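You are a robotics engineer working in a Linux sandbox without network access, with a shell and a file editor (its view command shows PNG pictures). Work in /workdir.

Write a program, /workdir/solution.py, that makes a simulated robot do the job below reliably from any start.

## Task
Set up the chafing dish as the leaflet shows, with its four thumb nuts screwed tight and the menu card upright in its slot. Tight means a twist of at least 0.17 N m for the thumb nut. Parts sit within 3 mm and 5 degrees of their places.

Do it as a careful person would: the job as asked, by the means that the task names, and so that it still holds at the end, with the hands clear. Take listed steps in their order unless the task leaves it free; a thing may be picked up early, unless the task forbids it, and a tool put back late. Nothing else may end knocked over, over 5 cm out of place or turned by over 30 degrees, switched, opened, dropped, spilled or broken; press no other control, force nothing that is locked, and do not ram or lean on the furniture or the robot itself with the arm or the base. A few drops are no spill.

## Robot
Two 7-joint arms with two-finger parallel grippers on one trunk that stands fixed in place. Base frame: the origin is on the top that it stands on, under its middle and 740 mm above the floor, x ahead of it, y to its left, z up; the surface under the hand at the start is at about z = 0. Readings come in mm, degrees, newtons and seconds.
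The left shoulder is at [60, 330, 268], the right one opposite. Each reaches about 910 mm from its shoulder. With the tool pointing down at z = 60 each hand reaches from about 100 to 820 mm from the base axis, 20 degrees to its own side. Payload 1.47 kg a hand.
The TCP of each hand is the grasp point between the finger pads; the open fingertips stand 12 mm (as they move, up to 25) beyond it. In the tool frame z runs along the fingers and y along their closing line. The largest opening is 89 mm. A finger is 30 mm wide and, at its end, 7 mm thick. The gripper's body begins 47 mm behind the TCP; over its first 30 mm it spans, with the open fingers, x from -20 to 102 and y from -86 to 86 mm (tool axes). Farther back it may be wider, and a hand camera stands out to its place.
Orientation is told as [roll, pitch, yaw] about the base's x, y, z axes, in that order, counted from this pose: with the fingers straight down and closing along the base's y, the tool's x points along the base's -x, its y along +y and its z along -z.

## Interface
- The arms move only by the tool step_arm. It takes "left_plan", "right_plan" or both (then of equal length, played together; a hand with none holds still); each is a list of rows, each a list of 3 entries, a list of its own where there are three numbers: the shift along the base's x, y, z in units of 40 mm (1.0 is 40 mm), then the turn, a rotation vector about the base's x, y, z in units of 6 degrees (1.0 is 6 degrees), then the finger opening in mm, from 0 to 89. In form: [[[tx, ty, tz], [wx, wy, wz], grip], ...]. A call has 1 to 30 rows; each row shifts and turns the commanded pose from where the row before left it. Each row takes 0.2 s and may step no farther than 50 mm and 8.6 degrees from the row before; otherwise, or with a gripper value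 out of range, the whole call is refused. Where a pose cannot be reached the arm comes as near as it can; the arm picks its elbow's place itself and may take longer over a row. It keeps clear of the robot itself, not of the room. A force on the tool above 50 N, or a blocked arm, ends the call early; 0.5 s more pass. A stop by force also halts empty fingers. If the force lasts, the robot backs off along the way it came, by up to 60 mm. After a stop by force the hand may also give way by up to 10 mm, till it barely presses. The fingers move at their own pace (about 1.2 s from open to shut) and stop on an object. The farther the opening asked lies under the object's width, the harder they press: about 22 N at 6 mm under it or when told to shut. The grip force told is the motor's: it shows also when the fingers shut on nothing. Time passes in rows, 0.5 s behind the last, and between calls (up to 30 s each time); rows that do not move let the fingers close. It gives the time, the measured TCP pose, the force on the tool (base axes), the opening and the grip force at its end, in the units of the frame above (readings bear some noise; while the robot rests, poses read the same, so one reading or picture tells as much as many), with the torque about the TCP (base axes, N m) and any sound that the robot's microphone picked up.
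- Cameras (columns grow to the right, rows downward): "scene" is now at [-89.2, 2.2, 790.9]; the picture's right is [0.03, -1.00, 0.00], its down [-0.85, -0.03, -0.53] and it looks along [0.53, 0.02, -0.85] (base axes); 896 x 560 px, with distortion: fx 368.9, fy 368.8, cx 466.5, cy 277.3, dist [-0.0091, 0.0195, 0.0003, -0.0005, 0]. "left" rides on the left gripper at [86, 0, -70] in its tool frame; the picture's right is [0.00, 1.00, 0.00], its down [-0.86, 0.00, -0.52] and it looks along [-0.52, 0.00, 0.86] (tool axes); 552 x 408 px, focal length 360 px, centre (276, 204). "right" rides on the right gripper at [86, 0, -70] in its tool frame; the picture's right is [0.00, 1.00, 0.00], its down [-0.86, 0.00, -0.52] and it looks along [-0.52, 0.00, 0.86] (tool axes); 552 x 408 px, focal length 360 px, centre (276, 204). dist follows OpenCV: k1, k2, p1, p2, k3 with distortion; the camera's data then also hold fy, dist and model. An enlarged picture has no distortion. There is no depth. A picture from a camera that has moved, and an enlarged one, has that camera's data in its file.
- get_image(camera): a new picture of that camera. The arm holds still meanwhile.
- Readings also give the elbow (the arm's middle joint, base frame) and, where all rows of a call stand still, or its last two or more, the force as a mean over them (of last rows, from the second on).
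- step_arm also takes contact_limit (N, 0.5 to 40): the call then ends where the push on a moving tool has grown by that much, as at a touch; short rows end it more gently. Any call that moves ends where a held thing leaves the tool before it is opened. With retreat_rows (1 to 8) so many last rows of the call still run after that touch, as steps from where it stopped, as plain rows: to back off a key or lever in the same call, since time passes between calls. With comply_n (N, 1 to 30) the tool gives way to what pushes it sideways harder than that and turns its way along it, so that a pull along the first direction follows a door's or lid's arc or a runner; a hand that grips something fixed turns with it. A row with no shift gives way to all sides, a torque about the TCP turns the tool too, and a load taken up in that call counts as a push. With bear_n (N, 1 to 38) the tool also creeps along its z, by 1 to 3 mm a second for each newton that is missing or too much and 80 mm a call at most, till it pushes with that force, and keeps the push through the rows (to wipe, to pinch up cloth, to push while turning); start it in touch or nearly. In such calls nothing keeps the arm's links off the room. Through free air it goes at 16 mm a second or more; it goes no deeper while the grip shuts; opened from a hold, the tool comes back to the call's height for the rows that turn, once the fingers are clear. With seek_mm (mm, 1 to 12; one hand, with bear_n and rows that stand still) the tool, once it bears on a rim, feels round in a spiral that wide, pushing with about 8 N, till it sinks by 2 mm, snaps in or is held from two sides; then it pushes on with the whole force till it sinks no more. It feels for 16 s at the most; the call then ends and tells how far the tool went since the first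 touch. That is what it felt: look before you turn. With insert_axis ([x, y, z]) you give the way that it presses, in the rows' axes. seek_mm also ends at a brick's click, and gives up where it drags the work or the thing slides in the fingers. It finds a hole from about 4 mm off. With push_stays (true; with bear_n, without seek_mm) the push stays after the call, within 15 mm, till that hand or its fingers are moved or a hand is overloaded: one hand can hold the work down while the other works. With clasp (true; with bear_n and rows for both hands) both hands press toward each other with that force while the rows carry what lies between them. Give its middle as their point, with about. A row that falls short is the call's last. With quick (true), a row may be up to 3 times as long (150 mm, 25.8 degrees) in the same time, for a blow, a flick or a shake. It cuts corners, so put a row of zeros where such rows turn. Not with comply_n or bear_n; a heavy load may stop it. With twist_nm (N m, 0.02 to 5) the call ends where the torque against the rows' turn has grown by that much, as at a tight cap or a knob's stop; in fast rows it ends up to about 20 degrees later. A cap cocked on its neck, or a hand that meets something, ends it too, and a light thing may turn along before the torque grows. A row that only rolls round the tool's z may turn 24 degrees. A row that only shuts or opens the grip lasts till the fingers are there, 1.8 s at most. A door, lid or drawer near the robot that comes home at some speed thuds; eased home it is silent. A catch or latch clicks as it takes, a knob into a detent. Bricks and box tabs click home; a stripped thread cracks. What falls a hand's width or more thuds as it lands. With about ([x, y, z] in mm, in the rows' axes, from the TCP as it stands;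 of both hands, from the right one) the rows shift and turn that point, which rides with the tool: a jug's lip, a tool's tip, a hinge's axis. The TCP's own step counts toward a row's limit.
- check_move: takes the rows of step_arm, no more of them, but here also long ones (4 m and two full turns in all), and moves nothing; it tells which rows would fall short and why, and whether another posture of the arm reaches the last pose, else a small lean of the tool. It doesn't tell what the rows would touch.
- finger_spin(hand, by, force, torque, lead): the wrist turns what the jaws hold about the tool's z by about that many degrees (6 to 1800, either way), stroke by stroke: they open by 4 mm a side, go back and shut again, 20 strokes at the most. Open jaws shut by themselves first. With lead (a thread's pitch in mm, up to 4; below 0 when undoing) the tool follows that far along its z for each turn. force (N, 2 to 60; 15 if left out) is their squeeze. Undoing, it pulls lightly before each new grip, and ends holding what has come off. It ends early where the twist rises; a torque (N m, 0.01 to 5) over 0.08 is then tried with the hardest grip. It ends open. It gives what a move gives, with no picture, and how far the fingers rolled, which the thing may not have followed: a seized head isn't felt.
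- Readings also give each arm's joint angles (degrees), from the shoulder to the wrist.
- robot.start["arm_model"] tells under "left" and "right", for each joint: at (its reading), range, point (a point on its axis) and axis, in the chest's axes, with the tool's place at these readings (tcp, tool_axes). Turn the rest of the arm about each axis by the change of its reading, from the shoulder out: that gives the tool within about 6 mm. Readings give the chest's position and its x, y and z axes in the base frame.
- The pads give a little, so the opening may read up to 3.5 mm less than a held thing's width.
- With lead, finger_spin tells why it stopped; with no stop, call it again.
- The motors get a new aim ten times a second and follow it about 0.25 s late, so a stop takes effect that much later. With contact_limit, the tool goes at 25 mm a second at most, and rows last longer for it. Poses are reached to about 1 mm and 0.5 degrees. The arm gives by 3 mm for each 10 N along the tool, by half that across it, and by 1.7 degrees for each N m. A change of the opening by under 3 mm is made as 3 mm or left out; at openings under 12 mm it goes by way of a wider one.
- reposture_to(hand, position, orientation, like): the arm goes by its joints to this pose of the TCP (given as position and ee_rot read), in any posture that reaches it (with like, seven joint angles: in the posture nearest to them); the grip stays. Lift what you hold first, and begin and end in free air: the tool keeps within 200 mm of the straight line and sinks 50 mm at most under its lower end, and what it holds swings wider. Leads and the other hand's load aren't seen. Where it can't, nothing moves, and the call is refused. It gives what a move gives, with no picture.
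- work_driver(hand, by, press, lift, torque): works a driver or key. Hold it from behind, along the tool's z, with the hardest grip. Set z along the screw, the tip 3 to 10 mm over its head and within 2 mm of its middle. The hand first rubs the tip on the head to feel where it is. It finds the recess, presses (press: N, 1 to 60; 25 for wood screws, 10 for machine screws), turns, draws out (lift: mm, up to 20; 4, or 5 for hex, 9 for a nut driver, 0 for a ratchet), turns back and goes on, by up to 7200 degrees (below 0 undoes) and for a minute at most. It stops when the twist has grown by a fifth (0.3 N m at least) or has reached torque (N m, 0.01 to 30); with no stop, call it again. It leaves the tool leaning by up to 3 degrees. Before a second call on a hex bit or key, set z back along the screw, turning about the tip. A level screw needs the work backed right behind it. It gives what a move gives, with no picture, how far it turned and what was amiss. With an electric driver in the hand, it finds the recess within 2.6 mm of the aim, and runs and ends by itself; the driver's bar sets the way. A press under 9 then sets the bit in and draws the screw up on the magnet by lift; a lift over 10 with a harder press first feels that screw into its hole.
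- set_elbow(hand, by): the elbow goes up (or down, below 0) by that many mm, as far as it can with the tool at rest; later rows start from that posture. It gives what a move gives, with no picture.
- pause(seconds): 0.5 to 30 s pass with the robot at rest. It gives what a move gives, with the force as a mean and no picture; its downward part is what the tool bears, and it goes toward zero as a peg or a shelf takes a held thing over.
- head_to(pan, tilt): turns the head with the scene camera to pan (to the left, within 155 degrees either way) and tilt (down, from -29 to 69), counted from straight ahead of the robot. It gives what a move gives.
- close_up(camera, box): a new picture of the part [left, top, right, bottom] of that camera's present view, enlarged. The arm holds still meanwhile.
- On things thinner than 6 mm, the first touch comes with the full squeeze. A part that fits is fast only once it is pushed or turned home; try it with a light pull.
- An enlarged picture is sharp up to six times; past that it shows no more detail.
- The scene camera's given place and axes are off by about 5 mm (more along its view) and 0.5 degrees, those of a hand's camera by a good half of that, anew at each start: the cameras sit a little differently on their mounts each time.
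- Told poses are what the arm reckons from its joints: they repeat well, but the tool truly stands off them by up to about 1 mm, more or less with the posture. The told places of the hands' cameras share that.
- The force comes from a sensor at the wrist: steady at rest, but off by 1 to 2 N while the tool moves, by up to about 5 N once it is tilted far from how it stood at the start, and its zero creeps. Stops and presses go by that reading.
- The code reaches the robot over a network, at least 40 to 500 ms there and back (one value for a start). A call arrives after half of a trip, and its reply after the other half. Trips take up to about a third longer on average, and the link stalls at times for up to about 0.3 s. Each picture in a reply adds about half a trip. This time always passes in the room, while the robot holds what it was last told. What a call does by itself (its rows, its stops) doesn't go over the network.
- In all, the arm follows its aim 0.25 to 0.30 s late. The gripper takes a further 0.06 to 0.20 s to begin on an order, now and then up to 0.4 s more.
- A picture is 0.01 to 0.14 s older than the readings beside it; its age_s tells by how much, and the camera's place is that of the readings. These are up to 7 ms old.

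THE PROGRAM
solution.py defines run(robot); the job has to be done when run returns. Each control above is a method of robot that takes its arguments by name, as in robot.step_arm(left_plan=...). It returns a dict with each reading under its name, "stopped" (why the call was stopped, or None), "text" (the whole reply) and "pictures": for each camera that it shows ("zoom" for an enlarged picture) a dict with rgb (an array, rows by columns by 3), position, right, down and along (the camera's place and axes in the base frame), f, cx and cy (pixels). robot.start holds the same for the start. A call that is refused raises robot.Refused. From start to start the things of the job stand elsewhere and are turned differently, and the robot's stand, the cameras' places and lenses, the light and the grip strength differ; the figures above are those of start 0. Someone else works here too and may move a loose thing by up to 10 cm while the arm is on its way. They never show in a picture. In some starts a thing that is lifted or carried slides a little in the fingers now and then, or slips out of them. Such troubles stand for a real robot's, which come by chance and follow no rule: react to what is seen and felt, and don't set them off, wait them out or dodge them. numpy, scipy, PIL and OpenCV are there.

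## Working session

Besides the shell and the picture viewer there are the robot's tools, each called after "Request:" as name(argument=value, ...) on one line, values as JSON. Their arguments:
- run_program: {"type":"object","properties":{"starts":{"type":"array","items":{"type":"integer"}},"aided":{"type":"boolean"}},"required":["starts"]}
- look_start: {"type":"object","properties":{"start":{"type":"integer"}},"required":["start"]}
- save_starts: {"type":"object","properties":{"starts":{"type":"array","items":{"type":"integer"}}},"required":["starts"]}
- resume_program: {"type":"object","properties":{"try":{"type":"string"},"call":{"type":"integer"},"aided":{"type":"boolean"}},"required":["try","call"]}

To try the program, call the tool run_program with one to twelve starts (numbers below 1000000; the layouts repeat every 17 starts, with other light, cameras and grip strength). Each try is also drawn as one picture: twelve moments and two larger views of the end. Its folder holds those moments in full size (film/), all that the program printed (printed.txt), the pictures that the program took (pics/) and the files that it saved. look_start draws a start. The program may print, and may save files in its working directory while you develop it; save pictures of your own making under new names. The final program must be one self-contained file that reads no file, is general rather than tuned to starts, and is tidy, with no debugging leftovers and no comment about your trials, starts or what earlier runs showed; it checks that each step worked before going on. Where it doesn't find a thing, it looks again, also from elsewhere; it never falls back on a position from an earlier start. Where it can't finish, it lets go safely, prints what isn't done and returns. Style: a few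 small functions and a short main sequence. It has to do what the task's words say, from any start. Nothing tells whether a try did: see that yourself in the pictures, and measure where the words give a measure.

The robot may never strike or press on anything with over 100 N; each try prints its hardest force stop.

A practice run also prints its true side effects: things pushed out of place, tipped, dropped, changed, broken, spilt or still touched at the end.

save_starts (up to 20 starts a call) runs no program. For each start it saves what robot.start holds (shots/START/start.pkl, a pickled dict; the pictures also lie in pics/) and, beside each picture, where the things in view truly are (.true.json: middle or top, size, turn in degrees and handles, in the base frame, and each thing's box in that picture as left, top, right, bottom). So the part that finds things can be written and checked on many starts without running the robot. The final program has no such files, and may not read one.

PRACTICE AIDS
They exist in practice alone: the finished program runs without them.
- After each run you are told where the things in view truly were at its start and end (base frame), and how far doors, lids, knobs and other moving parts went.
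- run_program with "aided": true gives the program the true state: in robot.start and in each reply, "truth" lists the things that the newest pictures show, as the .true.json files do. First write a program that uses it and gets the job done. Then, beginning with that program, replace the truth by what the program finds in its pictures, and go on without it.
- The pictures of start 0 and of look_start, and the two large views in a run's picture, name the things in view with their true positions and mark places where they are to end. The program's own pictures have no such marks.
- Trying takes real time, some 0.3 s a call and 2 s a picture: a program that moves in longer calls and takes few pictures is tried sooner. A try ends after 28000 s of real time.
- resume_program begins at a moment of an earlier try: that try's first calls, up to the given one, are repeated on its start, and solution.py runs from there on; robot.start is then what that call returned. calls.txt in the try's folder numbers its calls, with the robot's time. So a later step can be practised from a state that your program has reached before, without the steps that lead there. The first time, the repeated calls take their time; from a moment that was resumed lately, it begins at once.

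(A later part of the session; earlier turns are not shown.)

```bash
cd /workdir && cat src/d_* src/e_*
```

```text
# ---------------------------------------------------------------- the arms' shape and reach

SIDES = {"left": -1, "right": 1}
CAMERA = from_axes([0, 1, 0], [-0.8563, 0, -0.5165], [-0.5165, 0, 0.8563], [86, 0, -70])
LINKS = np.array([[0, 0, 0], [0, 0, 293], [52.5, 0, 0], [-77.5, 0, 342.5], [0, 0, 0], [-76, 0, 97], [0, 0, 150]])
LIMITS = np.array([[-150, -100, -150, 38, -150, 8, -166], [150, 110, 150, 170, 150, 170, 166]])
TOOL = 7
ARM_BALLS = np.array(                               # link, place in the link's frame, radius
    [[1, 0, y, z, radius] for y, radius in ((0, 60), (38, 64), (72, 68)) for z in (0, 35, 70, 100)]
    + [[1, 0, 0, z, 55] for z in range(140, 300, 40)]
    + [[3, 0, y, 0, 62] for y in (-40, 40)]
    + [[3, -77.5, 0, z, 58] for z in range(20, 340, 50)]
    + [[5, 0, y, 0, 55] for y in (-35, 35)]
    + [[5, -76, 0, z, 55] for z in (0, 45, 90)])
FURNITURE = [block(3000, 3000, -50, 0), block(70, 60, 0, 900, x=-10), block(90, 50, 230, 310, x=15)]
FURNITURE += [block(120, 120, 0, 155, 60, 330 * side) for side in (-1, 1)]


def link_frames(side, joints):
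    """The frame of each joint, then that of the tool."""
    T, frames = shifted(EYE, 60, -330 * side, 268), []
    for i, angle in enumerate(np.radians(joints)):
        c, s, turn = np.cos(angle), np.sin(angle), np.eye(4)
        turn[:3, :3] = [[c, 0, s], [0, 1, 0], [-s, 0, c]] if i % 2 else [[c, -s * side, 0], [s * side, c, 0], [0, 0, 1]]
        frames.append(T @ turn)
        T = shifted(frames[-1], *frames[-1][:3, :3] @ LINKS[i])
    return np.array(frames + [T @ np.diag([-1.0, -1, 1, 1])])


def solve_joints(side, T, swivel, guess=None):
    """The joint angles for tool pose T with the third joint at `swivel`; None if out of reach."""
    wrist = apply(T, [0, 0, -247]) - [60, -330 * side, 268]
    if norm(wrist) > 725:
        return None
    roll = side * (180 - (heading(-T[:3, 0]) - heading(wrist)) % 360)
    joints = np.array([side * heading(wrist) - 0.8 * swivel, 10, swivel, 100, 0, 70, roll] if guess is None else guess)
    free = [0, 1, 3, 4, 5, 6]
    for _ in range(30):
        frames = link_frames(side, joints)
        miss = np.r_[T[:3, 3] - frames[TOOL, :3, 3], 200 * np.radians(turn_between(frames[TOOL], T))]
        if abs(miss).max() < 0.05:
            if guess is None:
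                joints[6] = (joints[6] + 180) % 360 - 180
            return joints if ((joints > LIMITS[0]) & (joints < LIMITS[1])).all() else None
        axes = np.array([frames[i, :3, 1] if i % 2 else side * frames[i, :3, 2] for i in free])
        J = np.vstack([np.cross(axes, frames[TOOL, :3, 3] - frames[free, :3, 3]).T, 200 * axes.T])
        step = np.degrees(np.linalg.solve(J.T @ J + 4 * np.eye(6), J.T @ miss))
        joints[free] += step * min(1, 25 / abs(step).max())
    return None


def raised(joints, angle):
    """The posture with the whole arm swung up about the shoulder."""
    return joints + angle * np.array([0, -1, 0, 0, 0, 1, 0])


def postures_along(path, strides):
    """Postures along a path, its first left out, no farther apart than these turns of the joints."""
    return [joints for a, b in zip(path, path[1:]) if abs(a - b).max() > 0.3
            for joints in np.linspace(a, b, int((abs(a - b) / strides).max()) + 2)[1:]]


def backed(T, height):
    """Tool pose T drawn back by `height`, as straight up as the fingers can go along what they straddle."""
    up = np.array([0, 0, 1.0]) - T[2, 1] * T[:3, 1]
    return shifted(T, *up * height / norm(up))


def finger_solids(T, gap):
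    tip, half = fingertip(gap), gap / 2
    return [block(width, thick, foot, top, y=s * (half + aside), frame=T) for s in (-1, 1)
            for width, thick, aside, foot, top in ((31, 8, 4, tip - 12, tip + 1), (33, 15, 7.5, -40, tip - 9),
                                                   (40, 50, 27, -60, tip - 36))]


def hand_balls(gap):
    tip, half = fingertip(gap), gap / 2
    finger = ([[x, half + 3.5, tip - z, 3.5] for x in (-11.5, -6, 0, 6, 11.5) for z in (3.5, 9)]
              + [[x, half + 6.5, tip - z, 6.5] for x in (-8.5, 0, 8.5) for z in (16, 24, 32)]
              + [[x, half + 18, tip - 44, 11] for x in (-6, 6)]
              + [[0, 37 + 0.74 * half, -43, 17], [0, 28, -72, 25], [0, 15, -105, 37], [0, 12, -145, 42]])
    balls = np.vstack([finger, np.multiply(finger, [1, -1, 1, 1]), [[84, 0, -78, 25], [50, 0, -100, 22]]])
    return np.c_[np.full(len(balls), TOOL), balls]


def points_in(solids):
    return np.vstack([apply(frame, list(product(*[np.linspace(-h, h, int(h // 14) + 2) for h in half])))
                      for frame, half in solids])


def load_balls(kind, carried):
    """Points all over a part that rides with the tool, and where they would be if it sagged."""
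    points = points_in(Part(kind, carried).solids)
    sagged = points + np.outer(abs(points[:, 1]), [0, 0, kind.droop / kind.size])
    return np.array([[TOOL, *point, 0] for point in np.unique(np.r_[points, sagged], axis=0)])


def placed_balls(side, joints, balls):
    frames = link_frames(side, joints)
    frames[:TOOL, :, 1] *= side
    frames = frames[balls[:, 0].astype(int)]
    return np.einsum("nij,nj->ni", frames[:, :3, :3], balls[:, 1:4]) + frames[:, :3, 3], balls[:, 4]


class Room:
    """Boxes to keep clear of."""

    def __init__(self, solids):
        self.frames, self.half = np.array([s[0] for s in solids]), np.array([s[1] for s in solids])

    def clearance(self, centres, radii=0):
        local = (centres[None] - self.frames[:, None, :3, 3]) @ self.frames[:, :3, :3]
        outside = np.maximum(abs(local) - self.half[:, None], 0)
        return (np.sqrt(np.einsum("ijk,ijk->ij", outside, outside).min(0)) - radii).min()


def gap_between(these, those):
    return min(Room(those).clearance(points_in(these)), Room(these).clearance(points_in(those)))


# ---------------------------------------------------------------- the robot

SWIVELS = (0, -20, 20, -40, 40, -60, 60)
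STRIDE = np.array([60, 90, 70, 90, 50, 70, 110])     # the most that each joint turns in one move
PARKED = np.array([26, -16, -45, 105, -11, 85, 0.0])


@dataclass
class Access:
    """A way to a tool pose: the posture in which the arm arrives over it."""
    cost: float
    joints: np.ndarray


class Arm:
    def __init__(self, cell, name):
        self.cell, self.name, self.side = cell, name, SIDES[name]
        self.mount, self.opening, self.width = EYE, 89, 0
        self.load, self.carried = None, EYE             # the part in the hand, and its pose in the tool's frame

    def read(self, what):
        return np.array(self.cell.state[f"{self.name}_{what}"], float)

    @property
    def tool(self):
        return pose(*self.read("position"), *self.read("ee_rot")[::-1]) @ DOWN

    @property
    def joints(self):
        return self.read("joint angles")

    @property
    def grips(self):
        return self.read("finger_gap") > self.width - 2.5

    @property
    def solids(self):
        balls = placed_balls(self.side, self.joints, np.vstack([ARM_BALLS, hand_balls(self.opening)[-8:]]))
        return [(shifted(EYE, *centre), np.full(3, 0.8 * radius)) for centre, radius in zip(*balls)]

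    @property
    def fingers(self):
        return finger_solids(self.tool, self.read("finger_gap"))

    def room(self, but=()):
        others = [solid for arm in self.cell.arms if arm is not self for solid in arm.solids]
        return Room(FURNITURE + others + self.cell.solids(but=(self.load, *but)))

    def order(self, control, **arguments):
        reply = self.cell.call(control, **{name: value for name, value in arguments.items() if value is not None})
        if self.load:
            self.load.pose = self.tool @ self.carried
            if not self.grips:
                raise Trouble(f"the {self.load.kind.name} has slipped")
        return reply

    def slide(self, T, gap=None, pace=20, pivot=None, **options):
        """Takes the tool to pose T, the TCP or `pivot` going straight; tells why it was stopped, if it was."""
        self.opening = self.opening if gap is None else float(np.clip(gap, 0, 89))
        shift, turn = T[:3, 3] - self.tool[:3, 3], turn_between(self.tool, T)
        count = int(np.clip(np.ceil(max(norm(shift) / pace, norm(turn) / 3)), 1, 30))
        if pivot is not None:
            shift, options["about"] = apply(T @ inv(self.tool), pivot) - pivot, (pivot - self.tool[:3, 3]).tolist()
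        rows = [[(shift / 40 / count).tolist(), (turn / 6 / count).tolist(), self.opening]] * count
        return self.order("step_arm", **{f"{self.name}_plan": rows}, **options)["stopped"]

    def stay(self, count=1, gap=None, **options):
        """Rows that stand still, to work the fingers or to press."""
        self.opening = self.opening if gap is None else float(np.clip(gap, 0, 89))
        return self.order("step_arm", **{f"{self.name}_plan": [[[0, 0, 0], [0, 0, 0], self.opening]] * count}, **options)

    def access(self, T, gap, rise, room, margin=0.3):
        """The best posture for coming down to tool pose T from `rise` above it; None if there is none."""
        balls, ways = np.vstack([ARM_BALLS, hand_balls(gap)]), []
        hand = balls[len(ARM_BALLS):]
        play = min(room.clearance(apply(backed(T, h), hand[:, 1:4]), hand[:, 4]) for h in (0, rise / 4, rise / 2))
        for swivel in SWIVELS if play > margin else ():
            low = solve_joints(self.side, T, swivel)
            high = None if low is None else solve_joints(self.side, backed(T, rise), swivel, low)
            if high is not None:
                free = min(room.clearance(*placed_balls(self.side, joints, ARM_BALLS)) for joints in (low, high))
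                strain = max(0, 65 - min(low[3], high[3])) + max(0, abs(low[6]) - 120) / 3 + max(0, 30 - low[5])
                cramp = 6 * max(0, 2.5 - play) + max(0, 40 - free) / 2 + 5 * max(0, 8 - free)
                if free > -6:
                    ways.append(Access(abs(swivel) / 4 + strain / 2 + cramp, high))
                if free > 40:
                    break
        return min(ways, key=lambda way: way.cost, default=None)

    def route(self, goal):
        """Postures that lead from here to `goal`, with the hand and its load well clear of things; None if none do."""
        room, start = self.room(), self.joints
        hand = np.vstack([hand_balls(self.opening)] + ([load_balls(self.load.kind, self.carried)] if self.load else []))
        lifts = sorted(product((0, 3, 7, 12, 22, 40), repeat=2), key=sum)
        for margin, rolls_late, (first, last) in product((25, 12, 3, -8), (False, True), lifts):
            balls = np.vstack([ARM_BALLS + [0, 0, 0, 0, min(margin, 0)], hand + [0, 0, 0, 0, max(margin, 1)]])
            unrolled = np.r_[goal[:6], start[6]] if rolls_late else goal
            path = [start, raised(start, first), raised(unrolled, last), raised(goal, last), goal]
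            steps = postures_along(path, [2.5] * 6 + [8])[:-1]
            if all(room.clearance(*placed_balls(self.side, joints, balls)) > 0 for joints in steps[::3] + steps):
                return postures_along(path, STRIDE)
        return None

    def travel(self, goal):
        route = self.route(goal)
        if route is None:
            raise Trouble(f"the {self.name} arm has no free path")
        for joints in route:
            T = link_frames(self.side, joints)[TOOL]
            angles = Rotation.from_matrix((T @ DOWN)[:3, :3]).as_euler("xyz", degrees=True)
            stopped = self.order("reposture_to", hand=self.name, position=T[:3, 3].tolist(),
                                 orientation=angles.tolist(), like=joints.tolist())["stopped"]
            if stopped:
                raise Trouble(f"the {self.name} arm was stopped: {stopped}")

    @property
    def parked(self):
        return distance(self.tool, link_frames(self.side, PARKED)[TOOL]) < 10

    def park(self):
        if not self.parked:
            self.travel(PARKED)

    def look(self, points=None):
        """A picture from this hand, enlarged on the points if any are given."""
        box = zoom_box(self.tool @ CAMERA, 360, np.array([276, 204]), np.array([552, 408]), points)
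        data = self.order("close_up", camera=self.name, box=box)["pictures"]["zoom"]
        return Picture(data, self.mount, self.fingers)

    def viewpoint(self, point, span, yaws=range(0, 360, 30)):
        """A posture that has the camera look down at the point from `span` away; None if there is none."""
        room, ways = self.room(), []
        for slant, yaw in product((15, 30, 0, 45), yaws):
            eye = pose(*point, yaw, 31.1 - slant) @ DOWN @ CAMERA
            eye[:3, 3] = point - span * eye[:3, 2]
            way = self.access(eye @ inv(CAMERA), 89, 0, room)
            if way and room.clearance(*placed_balls(self.side, way.joints, hand_balls(89))) > 25:
                ways.append((way.cost + abs(slant - 15) / 2 + abs(way.joints - self.joints).max() / 20, way.joints))
        ways = sorted(ways, key=itemgetter(0))[:4]
        return next((joints for _, joints in ways if self.route(joints) is not None), None)


def zoom_box(eye, f, centre, size, points):
    """The part of a camera's view that holds the points."""
    if points is None:
        return [0, 0, *size.tolist()]
    local = apply(inv(eye), points)
    pixels = (local[:, :2] / np.maximum(local[:, 2:], 1) * f + centre).clip(0, size)
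    half = size / 2 * np.clip(((np.ptp(pixels, axis=0) + 16) / size).max(), 0.25, 1)
    middle = ((pixels.min(0) + pixels.max(0)) / 2).clip(half, size - half)
    return [*(middle - half).tolist(), *(middle + half).tolist()]


class Cell:
    """The robot, and what it knows of the things on the table."""

    def __init__(self, robot):
        self.robot, self.state, self.parts = robot, dict(robot.start), []
        self.arms = [Arm(self, name) for name in SIDES]
        self.mount, self.head = EYE, robot.start["pictures"]["scene"]
        self.before = None                              # the last picture of the table with nothing amiss
        self.spots = []                                 # the loose parts as they stood at first

    def call(self, control, **arguments):
        try:
            reply = getattr(self.robot, control)(**arguments)
        except self.robot.Refused as refusal:
            raise Trouble(f"{control} was refused: {refusal}") from None
        self.state.update(reply)
        return reply

    @property
    def tray(self):
        return self.of(TRAY)[0]

    def of(self, kind):
        return [part for part in self.parts if part.kind is kind]

    def group(self, part):
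        """The parts that move as one with this part, the lowest first."""
        return [part.root] + [other for other in self.parts if other.base and other.root is part.root]

    def solids(self, but=()):
        return [solid for part in self.parts if part not in but for solid in part.solids]

    def park(self, but=None):
        for arm in self.arms:
            if arm is not but:
                arm.park()

    def look(self, points):
        """A picture from the head, enlarged on the points."""
        head = self.head
        box = zoom_box(from_axes(head["right"], head["down"], head["along"], head["position"]), head["f"],
                       np.array([head["cx"], head["cy"]]), np.array(head["rgb"].shape[1::-1]), points)
        data = self.call("close_up", camera="scene", box=box)["pictures"]["zoom"]
        return Picture(data, self.mount, [solid for arm in self.arms for solid in arm.solids + arm.fingers])
```

```bash
cd /workdir && cat src/f_*
```

```text
# ---------------------------------------------------------------- finding things

WORK_AREA = (30, 1050, -600, 680)
SURE = {CAN: 0.5, NUT: 0.35, RACK: 0.5, LEG: 0.45, CARD: 0.45, EASEL: 0.72, TIPPED_EASEL: 0.87}


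def missing(part):
    """Notes that the part has to be looked for, and gives the trouble to raise."""
    part.lost = True
    return Trouble(f"the {part.kind.name} is not where it should be")


def is_sure(kind, found, share=1.0):
    return found.quality > max(0.35, share * SURE.get(kind, 0.6)) and found.count >= 12


def around(point, reach):
    return point[0] - reach, point[0] + reach, point[1] - reach, point[1] + reach


def within(area, point):
    return area[0] < point[0] < area[1] and area[2] < point[1] < area[3]


def area_corners(area, z=0):
    return np.array(list(product(area[:2], area[2:], [z])), float)


def covers(part, point):
    corners, local = apply(inv(part.pose), part.corners), apply(inv(part.pose), point)
    return ((corners.min(0) < local) & (local < corners.max(0)))[:2].all()


def levelled(T, z=0):
    return pose(*T[:2, 3], z, heading(T[:3, 0]))


def move_all(parts, move):
    for part in parts:
        part.pose = move @ part.pose


def detect(cell, group, picture, area, count=1, but=()):
    """Poses on the table, clear of known things, at which the picture shows such a group of parts; the surest first."""
    kind, solids, found = group[0].kind, cell.solids(but), []
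    known = [part for part in cell.parts if part not in but]
    printed = [part.corners for part in known if part.kind in EASELS]
    fits = [(fit([part.moved(T) for part in group], [picture], ROUGH, solids=solids, reach=10), T)
            for T in search(group, picture, area, 6 * count + 10, printed)]
    for result, T in sorted(fits, key=lambda pair: -pair[0].quality):
        new = group[0].moved(levelled(result.move @ T))
        shown = is_sure(kind, result) and result.count > kind.size / 6 and picture.tint(new) > kind.tint
        if shown and not any(covers(part, new.pose[:3, 3]) or covers(new, part.pose[:3, 3]) for part in known + found):
            found.append(new)
    return [part.pose for part in found]


def refit(cell, parts, pictures, spread=ON_TABLE, axes=None, reach=6):
    """Fits the parts as one body, and takes their new poses if the pictures bear them out."""
    solids = cell.solids(but=parts)
    best = fit(parts, pictures, spread, axes, solids, 2.5)
    best = best_fit(best, parts, [EYE], 0.75, pictures, spread, axes, solids, reach)
    ring = [pose(*point) for point in circle(reach / 2.5, 0)[::6] if reach > 6]
    best = best_fit(best, parts, ring, 0.75, pictures, spread, axes, solids, 4)
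    if not is_sure(parts[0].kind, best, 0.75):
        return None
    move_all(parts, best.move)
    return best


def lacking(cell, kinds=KIT):
    """Those of the kinds of which not all parts are known."""
    return [kind for kind in kinds if len(cell.of(kind)) < KIT.get(kind, 0)]


def survey(cell, picture, look, area):
    """Adds the parts of the kit that are not yet known; a nut only once a closer look bears it out."""
    for kind in lacking(cell):
        contents = IN_RACK * (kind is RACK)
        for T in detect(cell, [Part(kind, EYE)] + contents, picture, area, KIT[kind]):
            new = Part(kind, T)
            if kind in lacking(cell) and (kind is not NUT or refit(cell, [new], [look(new.corners)], reach=4)):
                cell.parts += [new] + [Part(part.kind, T @ part.pose, new) for part in contents]


def overview(cell):
    cell.park()
    return cell.look(area_corners((120, 950, -520, 560)))


def complete(cell, kinds):
    """Sees that all parts of these kinds are known, looking from the head and then, if need be, from the hands."""
    if lacking(cell, kinds):
        survey(cell, overview(cell), cell.look, WORK_AREA)
    for arm in cell.arms:
        for y, x in product((100, 300, 500), (300, 500, 700)):
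            point = np.array([x, -arm.side * y, 0])
            if lacking(cell, kinds) and (joints := arm.viewpoint(point, 450)) is not None:
                arm.travel(joints)
                survey(cell, arm.look(), arm.look, around(point, 200))
        arm.park()
    for kind in lacking(cell, kinds):
        raise Trouble(f"a {kind.name} can't be found")


def hand_views(cell, point, span):
    """Pictures of the point from up to three sides, by the cameras of the free hands."""
    pictures, sides = [], [0, 120, 240]
    free = [arm for arm in cell.arms if not arm.load]
    for arm in sorted(free, key=lambda arm: norm(arm.tool[:2, 3] - point[:2])):
        for first in sides * (len(pictures) < 2):
            joints = arm.viewpoint(point, span, range(first, first + 90, 30))
            if joints is not None:
                arm.travel(joints)
                pictures.append(arm.look())
        arm.park()
    return pictures


def overlook(arm, part):
    """A picture of the whole part from above, or else from where the hand is."""
    joints = arm.viewpoint(part.middle, 190 + part.kind.size / 2)
    if joints is not None:
        arm.travel(joints)
    return arm.look()


def relocate(cell, root, pictures):
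    """Looks for a part, and all that is on it, that may have been moved along the table; tells whether it was found."""
    group = cell.group(root)
    upright = [part.moved(inv(root.pose)) for part in group]
    looks = FRAME if any(part.kind is FRAME for part in group) else root.kind
    for picture in pictures:
        for T in detect(cell, upright, picture, around(root.pose[:3, 3], 130), but=group):
            move_all(group, nearest_like(looks, T, root.pose) @ inv(root.pose))
            root.lost = False
            return True
    return False


def could_lie(cell, part, known):
    """Whether the part would rest on something at its pose, and not be inside one of the known things."""
    room = Room(FURNITURE[:1] + cell.solids(but=[known]))
    return (room.clearance(np.array([frame[:3, 3] for frame, _ in part.solids] + [part.middle])) > 0
            and room.clearance(points_in(part.solids)) < 8
            and all(norm(other.middle - part.middle) > 10 for other in cell.of(part.kind) if other is not known))


def make_out(cell, part, point):
    """How a part that the head sees near the point lies, and how surely; None if it is not there."""
    kind, solids, found = part.kind, cell.solids(but=[part]), []
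    head = cell.look(point + oblong(1.6 * kind.span + 60, 1.6 * kind.span + 60, 0))
    pictures = hand_views(cell, point, 210 + 0.6 * kind.span)
    for T in search_anyhow(kind, [head] + pictures, point) if pictures else ():
        result = fit([Part(kind, T)], pictures, ANY_WAY, solids=solids, reach=4 + kind.span / 40)
        seen = Part(kind, result.move @ T)
        if is_sure(kind, result, 0.95) and could_lie(cell, seen, part) and pictures[0].tint(seen) > kind.tint:
            found.append((result.quality + 0.08 * (lean(seen.pose) < 6), seen.pose))
    return max(found, key=itemgetter(0), default=None)


def changed_places(cell, part, picture):
    """The points, nearest to the part's last place first, at which the head sees something new of about its size."""
    patches = cv2.morphologyEx(differences(cell.before, picture).astype("u1"), cv2.MORPH_CLOSE, np.ones((13, 13)))
    points, eye = [], picture.pose[:3, 3]
    for left, top, width, height, area in cv2.connectedComponentsWithStats(patches)[2][1:]:
        line = picture.sightline(np.array([left + width / 2, top + height / 2]), np.arange(10, 180, 5))
        shown = ~blocked(line, eye, picture.fingers + cell.solids(but=[part]))
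        large = area > 30 and np.hypot(width, height) > 0.25 * part.kind.span * picture.scale(line[0])
        if large and shown.any() and within(WORK_AREA, line[shown][0]):
            points.append(line[shown][0])
    return sorted(points, key=lambda point: norm(point[:2] - part.middle[:2]))


def at_rest(kind, T):
    """A seen pose made exact: level if it stands on the table, with its x down if it is slim and has toppled."""
    if lean(T) < 4 and abs(T[2, 3]) < 4:
        return levelled(T)
    if lean(T) > 30 and kind.topples > 90:
        toppled = pose(*T[:3, 3], heading(T[:3, 2]), lean(T))
        return nearest_like(kind, T, toppled) if kind.period and lean(T) < 70 else toppled
    return T


def find(cell, part, picture):
    """Finds a part that has fallen or been moved, with the help of the head's picture; tells whether it was found."""
    found = []
    if part.kind.holds:
        flat = detect(cell, [Part(part.kind, EYE)], picture, WORK_AREA, but=[part]) if part.kind.size > 100 else []
        points = [Part(part.kind, T).middle for T in flat[:1]] + changed_places(cell, part, picture)[:4]
        for point in points + [part.middle] if part.lost and not part.base else [part.middle] + points:
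            found += filter(None, [make_out(cell, part, point)])
            if any(quality > 0.6 for quality, _ in found):
                break
    if found:
        carried = [other for other in cell.parts if other is part or other.base is part]
        move_all(carried, at_rest(part.kind, max(found, key=itemgetter(0))[1]) @ inv(part.pose))
        part.base, part.lost = None, False
        return True
    point = np.r_[part.pose[:2, 3], 0]
    return not part.base and (relocate(cell, part, [cell.look(area_corners(around(point, 130 + part.kind.size / 3)))])
                              or relocate(cell, part, hand_views(cell, point, 380)))


def looks_moved(cell, part, picture, changed):
    """Whether the picture has changed where the part was in plain view, and a closer look doesn't show it there."""
    pixels = picture.edges([part], cell.solids(but=[part]))[1]
    plain = len(pixels) > (0.7 * len(picture.edges([part])[1]) if part.base else 12)
    pixels = pixels[picture.inside(pixels)].astype(int)
    if not plain or len(pixels) < 12 or changed[pixels[:, 1], pixels[:, 0]].mean() < 0.25:
        return False
    if part.base:
        return not is_sure(part.kind, fit([part], [cell.look(part.corners)], NEAR, solids=cell.solids(but=[part])), 0.75)
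    return not refit(cell, cell.group(part), [cell.look(part.corners)], reach=12)


def review(cell):
    """Sees from the head whether things still are where they were, and finds those that aren't."""
    picture, mishap = overview(cell), any(part.lost for part in cell.parts)
    changed = differences(cell.before, picture)
    for part in sorted(cell.parts, key=lambda part: (bool(part.kind.holds), not part.lost, bool(part.base), -part.kind.size)):
        if part.lost or (mishap or part.root is not cell.tray) and looks_moved(cell, part, picture, changed):
            if not find(cell, part, picture) and part.lost:
                if part.kind is not NUT:
                    raise Trouble(f"the {part.kind.name} can't be found")
                cell.parts.remove(part)
    cell.before = picture


def calibrate(arm):
    """Finds how the hand's camera truly sits, from views of the tray from all sides; tells whether that went well."""
    cell, tray, pictures = arm.cell, arm.cell.tray, []
    cell.park(but=arm)
    for first, x, span in ((0, 0, 330), (90, 90, 200), (180, 0, 330), (270, -90, 200)):
        joints = arm.viewpoint(apply(tray.pose, [x, -11, 12]), span, range(first, first + 90, 30))
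        if joints is not None:
            arm.travel(joints)
            pictures.append(arm.look())
            if not refit(cell, [tray], pictures[-1:], ROUGH, reach=15):
                return False
            tray.pose = levelled(tray.pose)
    found = fit([tray], pictures, [5, 5, 0.1, 0.02, 0.02, 2], None, cell.solids([tray]), 8, [3, 3, 3, 0.4, 0.4, 0.4])
    if found.quality > 0.65:
        arm.mount, tray.pose = found.mount, levelled(found.move @ tray.pose)
    return arm.mount is not EYE


def calibrate_head(cell):
    """Finds how the head's camera truly sits, from the tray as the hands have seen it; tells whether that went well."""
    picture, tray = overview(cell), cell.tray
    for T in detect(cell, [Part(TRAY, EYE)], picture, around(tray.middle, 80), but=cell.parts)[:1]:
        seen, true = apply(inv(picture.pose), [T[:3, 3], tray.pose[:3, 3]])
        picture.pose = picture.pose @ from_twist(np.r_[0, 0, 0, np.degrees(np.cross(seen, true) / (seen @ true))])
        found = fit([tray], [picture], FIXED, reach=6, mount_spread=[5, 5, 7, 0.5, 0.5, 0.5])
        if found.quality > 0.6:
            cell.mount, cell.before = found.mount, picture
    return cell.mount is not EYE


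def note_easel(cell, picture):
    """Notes the leaflet's easel, if it is on the table, as a thing to keep clear of."""
    cell.parts += [Part(kind, T) for kind in EASELS for T in detect(cell, [Part(kind, EYE)], picture, WORK_AREA)][:1]


def get_ready(cell):
    """Finds all the parts and calibrates the cameras on the tray."""
    for arm in cell.arms:
        arm.slide(shifted(arm.tool, z=430 - arm.tool[2, 3]), pace=35)
    cell.call("head_to", pan=0, tilt=52)
    cell.head = cell.call("get_image", camera="scene")["pictures"]["scene"]
    note_easel(cell, overview(cell))
    complete(cell, [TRAY])
    for _ in range(4):
        if all(arm.mount is not EYE or calibrate(arm) for arm in cell.arms) and calibrate_head(cell):
            break
        find(cell, cell.tray, overview(cell))
    else:
        raise Trouble("the cameras can't be calibrated on the burner tray")
    cell.parts = cell.of(TRAY)
    note_easel(cell, cell.before)
    complete(cell, [kind for kind in KIT if kind is not NUT])
    cell.spots = [part.moved(EYE) for part in cell.parts if part.kind.holds and not part.base]
```

```bash
cd /workdir && cat src/g_*
```

```text
# ---------------------------------------------------------------- taking and setting down

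RISE = 100
PRESS = {"insert_axis": [0, 0, -1]}
ASIDE = ((0, 0), (0, 0), (1.2, 0.5), (-1.2, -0.5), (-0.5, 1.2), (0.5, -1.2))


@dataclass
class Seat:
    """Where a part belongs on its base, and how deep it goes in."""
    kind: Kind
    base: Part
    local: np.ndarray
    depth: float
    slack: float                                    # a touch higher than this over the seat is on its rim

    @property
    def pose(self):
        return self.base.pose @ self.local

    @property
    def rise(self):
        return self.depth + headroom(self.kind)


@dataclass
class Plan:
    cost: float
    arm: Arm
    part: Part
    hold: Hold
    joints: np.ndarray


def headroom(kind):
    """How high over a surface a part is brought before it is lowered."""
    return max(60, kind.droop + 25)


def blindness(T):
    """A cost for tool poses in which the hand's camera looks too far off the plumb line to see what is under it."""
    return max(0, 130 - lean(T @ CAMERA)) * 0.6


def swing(part, goal):
    """A cost for turning a large part on its way to `goal`."""
    return norm(turn_between(part.pose, goal)) * part.kind.size / 1000


def plan_move(cell, parts, goal, rise, holds=None, turning=True):
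    """The easiest way to take one of these parts that also serves to set it down at `goal`; None if there is none."""
    kind, best, known = parts[0].kind, None, {}
    rooms = {(arm, held): arm.room(but=parts * held) for arm in cell.arms for held in (False, True)}

    def access(arm, T, gap, height, held):
        key = arm, gap, (T.round(2) + 0.0).tobytes()
        if key not in known:
            known[key] = arm.access(T, gap, height, rooms[arm, held])
        return known[key]

    for hold, arm, part in product(sorted(holds or kind.holds, key=attrgetter("cost")), cell.arms, parts):
        if best and hold.cost >= best.cost:
            break
        take = access(arm, part.pose @ hold.grasp, hold.width + kind.berth, RISE, False)
        for end in [goal @ pose(yaw=yaw) for yaw in turns_of(kind) if take and (turning or not yaw)]:
            put = access(arm, end @ hold.grasp, hold.width + 9, rise, True)
            if put:
                cost = hold.cost + take.cost + put.cost + abs(take.joints - put.joints).max() / 40 + swing(part, end)
                cost += sum(blindness(T @ hold.grasp) for T in (part.pose, end))
                if not best or cost < best.cost:
                    best = Plan(cost, arm, part, hold, take.joints)
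    return best


def glide(arm, T, **options):
    stopped = arm.slide(T, **options)
    if stopped:
        raise Trouble(f"the {arm.name} hand was stopped: {stopped}")


def settle(arm, goal, slack):
    """Takes the load to pose `goal`, within `slack` if it can; the last small steps are halved, as they overshoot."""
    glide(arm, goal @ inv(arm.carried), contact_limit=8)
    for _ in range(7):
        miss, turn = goal[:3, 3] - arm.load.pose[:3, 3], turn_between(arm.load.pose, goal)
        turn *= abs(turn) > 110 * slack / max(arm.load.kind.size, 80)
        if norm(miss[:2]) < slack and not turn.any():
            break
        middle = pose(*arm.load.pose[:3, 3])
        glide(arm, middle @ from_twist(0.55 * np.r_[miss[:2], 0, turn]) @ inv(middle) @ arm.tool)


def finger_axes(arm):
    """Upright axes at the pads, with y along the closing line."""
    line = arm.tool[:3, 1]
    ahead = np.cross(line, [0, 0, 1]) / norm(line[:2])
    return from_axes(ahead, line, np.cross(ahead, line), apply(arm.tool, [0, 0, 12]))


def aligned(cell, picture):
    """The picture, with its camera's place corrected so that it shows the stand where that is known to be."""
    stand = cell.group(cell.tray)
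    fit(stand, [picture], FIXED, None, cell.solids(but=stand), 3, [3, 3, 4, 0.2, 0.2, 0.2])
    return picture


def check_load(arm, more=()):
    """Sees whether the part still lies in the fingers as it did, and if not, how it lies now."""
    cell, part, axes = arm.cell, arm.load, finger_axes(arm)
    pictures = [arm.look(part.corners)] + [aligned(cell, picture) for picture in (cell.look(part.corners), *more)]
    solids, small = cell.solids(but=[part]), part.kind.size < 100
    best = fit([part], pictures, np.full(6, 0.1), solids=solids, reach=2)
    best.quality += 0.1 * small
    slips = (product((0, 10, 20, 30, 40), [0], (0, -12, 12)) if small
             else product([0], (0, -6, 6, -12, 12, -18, 18, -24, 24), (0, -7, 7, -16, 16)))
    slips = [axes @ pose(0, 0, -sunk, 0, pitch, roll) @ inv(axes) for sunk, roll, pitch in slips]
    for starts, enough in ((slips[:1], 1), (slips[1:], 0.72)):
        best = best_fit(best, [part], starts, enough, pictures, [1.5, 0.3, 5, 3, 6, 2], axes, solids, 8)
    if not is_sure(part.kind, best, 0.9):
        raise Trouble(f"it can't be seen how the {part.kind.name} lies in the fingers")
    part.pose = best.move @ part.pose
    arm.carried = inv(arm.tool) @ part.pose


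def is_gone(cell, parts):
    """Whether the head has a view of where these parts should be, and doesn't see them there."""
    seen = fit(parts, [cell.look(parts[0].corners)], NEAR, None, cell.solids(but=parts), 3)
    return seen.count > 40 and not is_sure(parts[0].kind, seen, 0.75)


def follow(cell, part, picture, reach):
    """Refits the part, and moves what is on it along; tells whether the picture shows it."""
    found = refit(cell, [part], [picture], reach=reach)
    if found:
        move_all([other for other in cell.parts if other.base is part], found.move)
    return found is not None


def approach(plan):
    """Brings the open fingers down round the part, following it by eye; for the card, which may lean, its rack."""
    cell, arm, part, hold, large = plan.arm.cell, plan.arm, plan.part, plan.hold, plan.part.kind.size > 200
    guide = part.base if part.kind is CARD and part.base else part
    tips = apply(part.pose @ hold.grasp, oblong(30, 0, fingertip(hold.width)))
    height = min(part.corners[:, 2].max() - tips[:, 2].min() + 10, RISE - 20)
    if large and not follow(cell, part, overlook(arm, part), 12):
        raise missing(part)
    arm.travel(plan.joints)
    arm.stay(gap=max(hold.width + 30, 70))
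    for reach in (3, 3, 3) if large else (12, 5, 5, 5):
        if not follow(cell, guide, arm.look(guide.corners), reach) and (not large or is_gone(cell, [part])):
            break
        target = backed(part.pose @ hold.grasp, height)
        if distance(arm.tool, target) < 3:
            return glide(arm, part.pose @ hold.grasp, contact_limit=6)
        glide(arm, target, gap=hold.width + part.kind.berth, contact_limit=10 if lean(part.pose) > 1 else None)
    raise missing(guide)


def lift(arm):
    """Lifts the load straight up till it is free of what is round it."""
    (middle, half), room = arm.load.kind.box, arm.room()
    if arm.load.kind is LEG and 5 < lean(arm.load.pose) < 40:
        glide(arm, shifted(arm.tool, *20 * arm.load.pose[:3, 2]), pace=8, contact_limit=15)
    points = points_in([(arm.load.pose @ pose(*middle), half)])
    height = next((z for z in range(35, 150, 15) if room.clearance(points + [0, 0, z]) > 12), 150)
    glide(arm, shifted(arm.tool, z=height + arm.load.kind.droop), pace=12, contact_limit=30)


def pick(plan):
    arm, part = plan.arm, plan.part
    plan.hold.cost += 12
    approach(plan)
    if part.kind is PAN:                            # its handle is low: the pads need all of it
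        arm.slide(arm.tool @ pose(z=5), gap=12, pace=1.5, contact_limit=3)
    arm.stay(gap=0)
    arm.width = plan.hold.width
    spread = [2, 2, 0.01, 0.5, 0.05, 2] if lean(part.pose) < 1 else [2, 2, 1, 3, 1, 3]
    seen = refit(arm.cell, [part], [arm.look(part.corners)], spread, finger_axes(arm), 4)
    if not seen or abs(arm.read("finger_gap") - arm.width) > 2.5:
        raise missing(part)
    plan.hold.cost -= 12
    arm.load, arm.carried, part.base = part, inv(arm.tool) @ part.pose, None
    lift(arm)


def on_edge(arm, T):
    """A posture that holds the load over pose T nearly on its edge, where it has less leverage; None if there is none."""
    room, grip = arm.room(), pose(*(T @ inv(arm.carried))[:3, 3])
    axis = np.cross(T[:3, 3] - grip[:3, 3], [0, 0, 1])
    inward = -arm.side * np.sign(axis @ grip[:3, 3])
    for angle in (65, 50, 35):
        turn = grip @ from_twist(np.r_[0, 0, 0, angle * axis / norm(axis)]) @ inv(grip)
        way = arm.access(shifted(turn @ T @ inv(arm.carried), z=60), arm.width, 0, room)
        if way:
            return np.clip(way.joints + np.r_[np.zeros(6), 55 * inward], *LIMITS)
    return None


def way_over(arm, goal, rise):
    """The handiest of the load's like turns for coming down to `goal`, and the posture for it; None if there is none."""
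    room, ways = arm.room(), []
    for turn in turns_of(arm.load.kind):
        end = goal @ pose(yaw=turn)
        way = arm.access(end @ inv(arm.carried), arm.width + 5, rise, room, -1.2)
        if way:
            ways.append((way.cost + abs(way.joints - arm.joints).max() / 40 + swing(arm.load, end), turn, way.joints))
    return min(ways, key=itemgetter(0))[1:] if ways else None


def carry(arm, goal, rise):
    """Takes the load to `rise` over `goal`, the long frame on its edge; tells by which turn it will sit there."""
    way = way_over(arm, goal, rise)
    if not way:
        raise Trouble(f"the {arm.load.kind.name} can't be set down as it is held")
    turn, joints = way
    if arm.load.kind is FRAME and norm((arm.load.pose - goal)[:2, 3]) > 100:
        for via in [on_edge(arm, levelled(T, goal[2, 3] + rise)) for T in (arm.load.pose, goal @ pose(yaw=turn))]:
            if via is not None and arm.route(via) is not None:
                arm.travel(via)
    arm.travel(joints)
    return turn


def sight(arm, picture, level):
    """Corrects the place of the stand by how the picture shows its parts up to about this level."""
    cell, stand = arm.cell, arm.cell.group(arm.cell.tray)
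    low = [part for part in stand if part.pose[2, 3] < level + 50]
    if arm.load:
        picture.fingers += [(frame, half + 2) for frame, half in arm.load.solids]
    found = refit(cell, low, [picture], STILL, reach=2.5) or refit(cell, low, [picture], NEAR)
    if found:
        move_all([part for part in stand if part not in low], found.move)
    elif is_gone(cell, stand):
        raise missing(cell.tray)
    cell.tray.lost = False


def hover(arm, seat, aside):
    """Brings the load, by eye, to just over its seat; the other hand looks at the frame's far end."""
    turn = carry(arm, seat.pose, seat.rise)
    for height, slack in ((18, 2), (5, 0.4)):
        if seat.kind.droop and arm.read("finger_gap") > arm.width + 3.5:
            set_down(arm, [])
            raise Trouble(f"the {seat.kind.name} has prised the fingers apart and needs a new grip")
        far_end = 2 * arm.load.middle - finger_axes(arm)[:3, 3]
        more = hand_views(arm.cell, far_end, 240) if seat.kind is FRAME and slack < 1 else ()
        sight(arm, arm.look(), seat.pose[2, 3])
        check_load(arm, more)
        settle(arm, shifted(seat.pose @ pose(yaw=turn), *aside, seat.depth + height), slack)


def lower(arm, level, limit=6):
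    """Lowers the load till it touches; tells how far over `level` it then is."""
    arm.slide(shifted(arm.tool, z=level - 6 - arm.load.pose[2, 3]), pace=3, contact_limit=limit)
    return arm.load.pose[2, 3] - level


def insert(arm, seat):
    """Lowers the load into its seat, feeling for the way in if it lands on the rim."""
    level = seat.pose[2, 3]
    if lower(arm, level) > seat.slack and lower(arm, level) > seat.slack:
        arm.stay(10, bear_n=8, seek_mm=3, **PRESS)
        if lower(arm, level) > seat.slack:
            raise Trouble(f"the {seat.kind.name} doesn't go in")


def withdraw(arm):
    """Opens the fingers and draws them back."""
    arm.load = None
    arm.stay(gap=max(arm.opening, arm.read("finger_gap") + 9))
    glide(arm, backed(arm.tool, 25), pace=8)
    glide(arm, shifted(arm.tool, z=RISE - 25), gap=max(arm.opening, 50))


def still_holds(arm):
    """After a mishap: lets the fingers shut, and tells whether the load is still between them."""
    part, arm.load = arm.load, None
    arm.stay(6)
    if arm.read("finger_gap") > 2:
        arm.load, arm.width = part, min(arm.width, float(arm.read("finger_gap")))
    else:
        part.pose, part.lost = levelled(part.pose), True
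    return arm.load is not None


def deliver(arm, seat, enter=insert):
    """Brings the load into its seat, trying afresh if it slides or lands on the rim."""
    cell = arm.cell
    for aside in ASIDE:
        if not way_over(arm, seat.pose, seat.rise):
            break
        try:
            hover(arm, seat, aside)
            return enter(arm, seat)
        except Trouble as trouble:
            if not (arm.load and still_holds(arm)):
                raise
            print(f"Trying again: {trouble}")
        glide(arm, shifted(arm.tool, z=max(10, seat.pose[2, 3] + seat.rise - arm.load.pose[2, 3])), pace=8)
        if cell.tray.lost:
            relocate(cell, cell.tray, [arm.look(), cell.look(area_corners(around(cell.tray.middle, 240)))])
    raise Trouble(f"the {seat.kind.name} can't be brought into its seat")


def free_spots(cell, part, turn=EYE):
    """Poses, nearest first, at which the part has room on the table where something as large has stood."""
    room = Room(FURNITURE[1:] + cell.solids(but=[part]))
    turned = Part(part.kind, turn @ pose(*-part.kind.box[0]))
    for spot in sorted(cell.spots, key=lambda spot: norm(spot.middle - part.middle)):
        placed = turned.moved(shifted(spot.pose, z=-turned.corners[:, 2].min()))
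        if spot.kind.size >= part.kind.size and room.clearance(points_in(placed.solids)) > 10:
            yield placed.pose


def set_down(arm, goals):
    """Puts the load on the table at the first of the poses that the arm can reach, or else on what is under it."""
    part, goal = arm.load, next((T for T in goals if way_over(arm, T, headroom(arm.load.kind))), None)
    if goal is not None:
        carry(arm, goal, headroom(part.kind))
    lower(arm, -30)
    withdraw(arm)
    part.lost = True


def clear_hands(cell):
    """Frees the hands of what they hold and takes them away from things."""
    for arm in cell.arms:
        if arm.load and still_holds(arm):
            set_down(arm, free_spots(cell, arm.load))
        if arm.room().clearance(*placed_balls(arm.side, arm.joints, hand_balls(arm.opening))) < 20:
            withdraw(arm)
        arm.park()


def bother(cell, part, seat):
    """The cost of the easiest way to bring the part to its seat."""
    plan = plan_move(cell, [part], seat.pose, seat.rise)
    return plan.cost if plan else 999


def drag(plan, goal):
    """Slides a part to `goal` without lifting it."""
    arm, part = plan.arm, plan.part
    approach(plan)
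    arm.stay(gap=0)
    part.lost, carried = True, inv(arm.tool) @ part.pose
    carried[1, 3] -= (carried @ plan.hold.grasp)[1, 3]
    arm.slide(goal @ inv(carried), pace=4, contact_limit=25)
    part.pose = levelled(arm.tool @ carried, goal[2, 3])
    withdraw(arm)


def on_table(cell, part):
    """Whether the part is within the ground between the robot and where things first stood."""
    ground = np.vstack([spot.corners for spot in cell.spots + [cell.tray]] + [oblong(200, 800, 0, 100)])
    ground = cv2.convexHull(ground[:, :2].astype("f"))
    return all(cv2.pointPolygonTest(ground, corner, True) > -25 for corner in part.corners[:, :2].tolist())


def ease(cell, part, shifts, cost):
    """Slides a part by that one of the shifts which lessens cost() most; tells whether any was worth it."""
    start, others, ways = part.pose, cell.solids(but=[part]), []
    worth = cost() - 12
    for x, y in shifts if worth > 25 else ():
        moved = [part.moved(pose(k * x, k * y)) for k in (0.5, 1)]
        if all(gap_between(one.solids, others) > 4 and on_table(cell, one) for one in moved):
            part.pose = goal = moved[-1].pose
            price, part.pose = cost() + np.hypot(x, y) / 20, start
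            ways += [(price, goal)] * int(price < worth)
    plans = ((price, plan_move(cell, [part], goal, RISE, part.kind.drags, False), goal) for price, goal in ways)
    best = min(((price + plan.cost / 2, plan, goal) for price, plan, goal in plans if plan), key=itemgetter(0), default=None)
    if best:
        drag(*best[1:])
        part.lost = not refit(cell, [part], [overlook(best[1].arm, part)], reach=12)
    return best is not None


def relay(cell, part, seat):
    """Takes a part that lies awkwardly to a pose on the table that is better for it; tells whether there was one."""
    rooms = [(arm, arm.room()) for arm in cell.arms]
    holds = [hold for hold in part.kind.holds
             if any(arm.access(part.pose @ hold.grasp, hold.width + part.kind.berth, RISE, room) for arm, room in rooms)]
    turns = [EYE] + [pose(yaw=yaw, pitch=90) for yaw in range(0, 360, 45) if part.kind.topples > 90]
    for goal in [T for turn in turns for T in list(free_spots(cell, part, turn))[:3]] if holds else ():
        plan = plan_move(cell, [part], goal, headroom(part.kind), holds)
        if plan and plan_move(cell, [Part(part.kind, goal)], seat.pose, seat.rise):
            pick(plan)
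            set_down(plan.arm, [goal])
            return True
    return False
```

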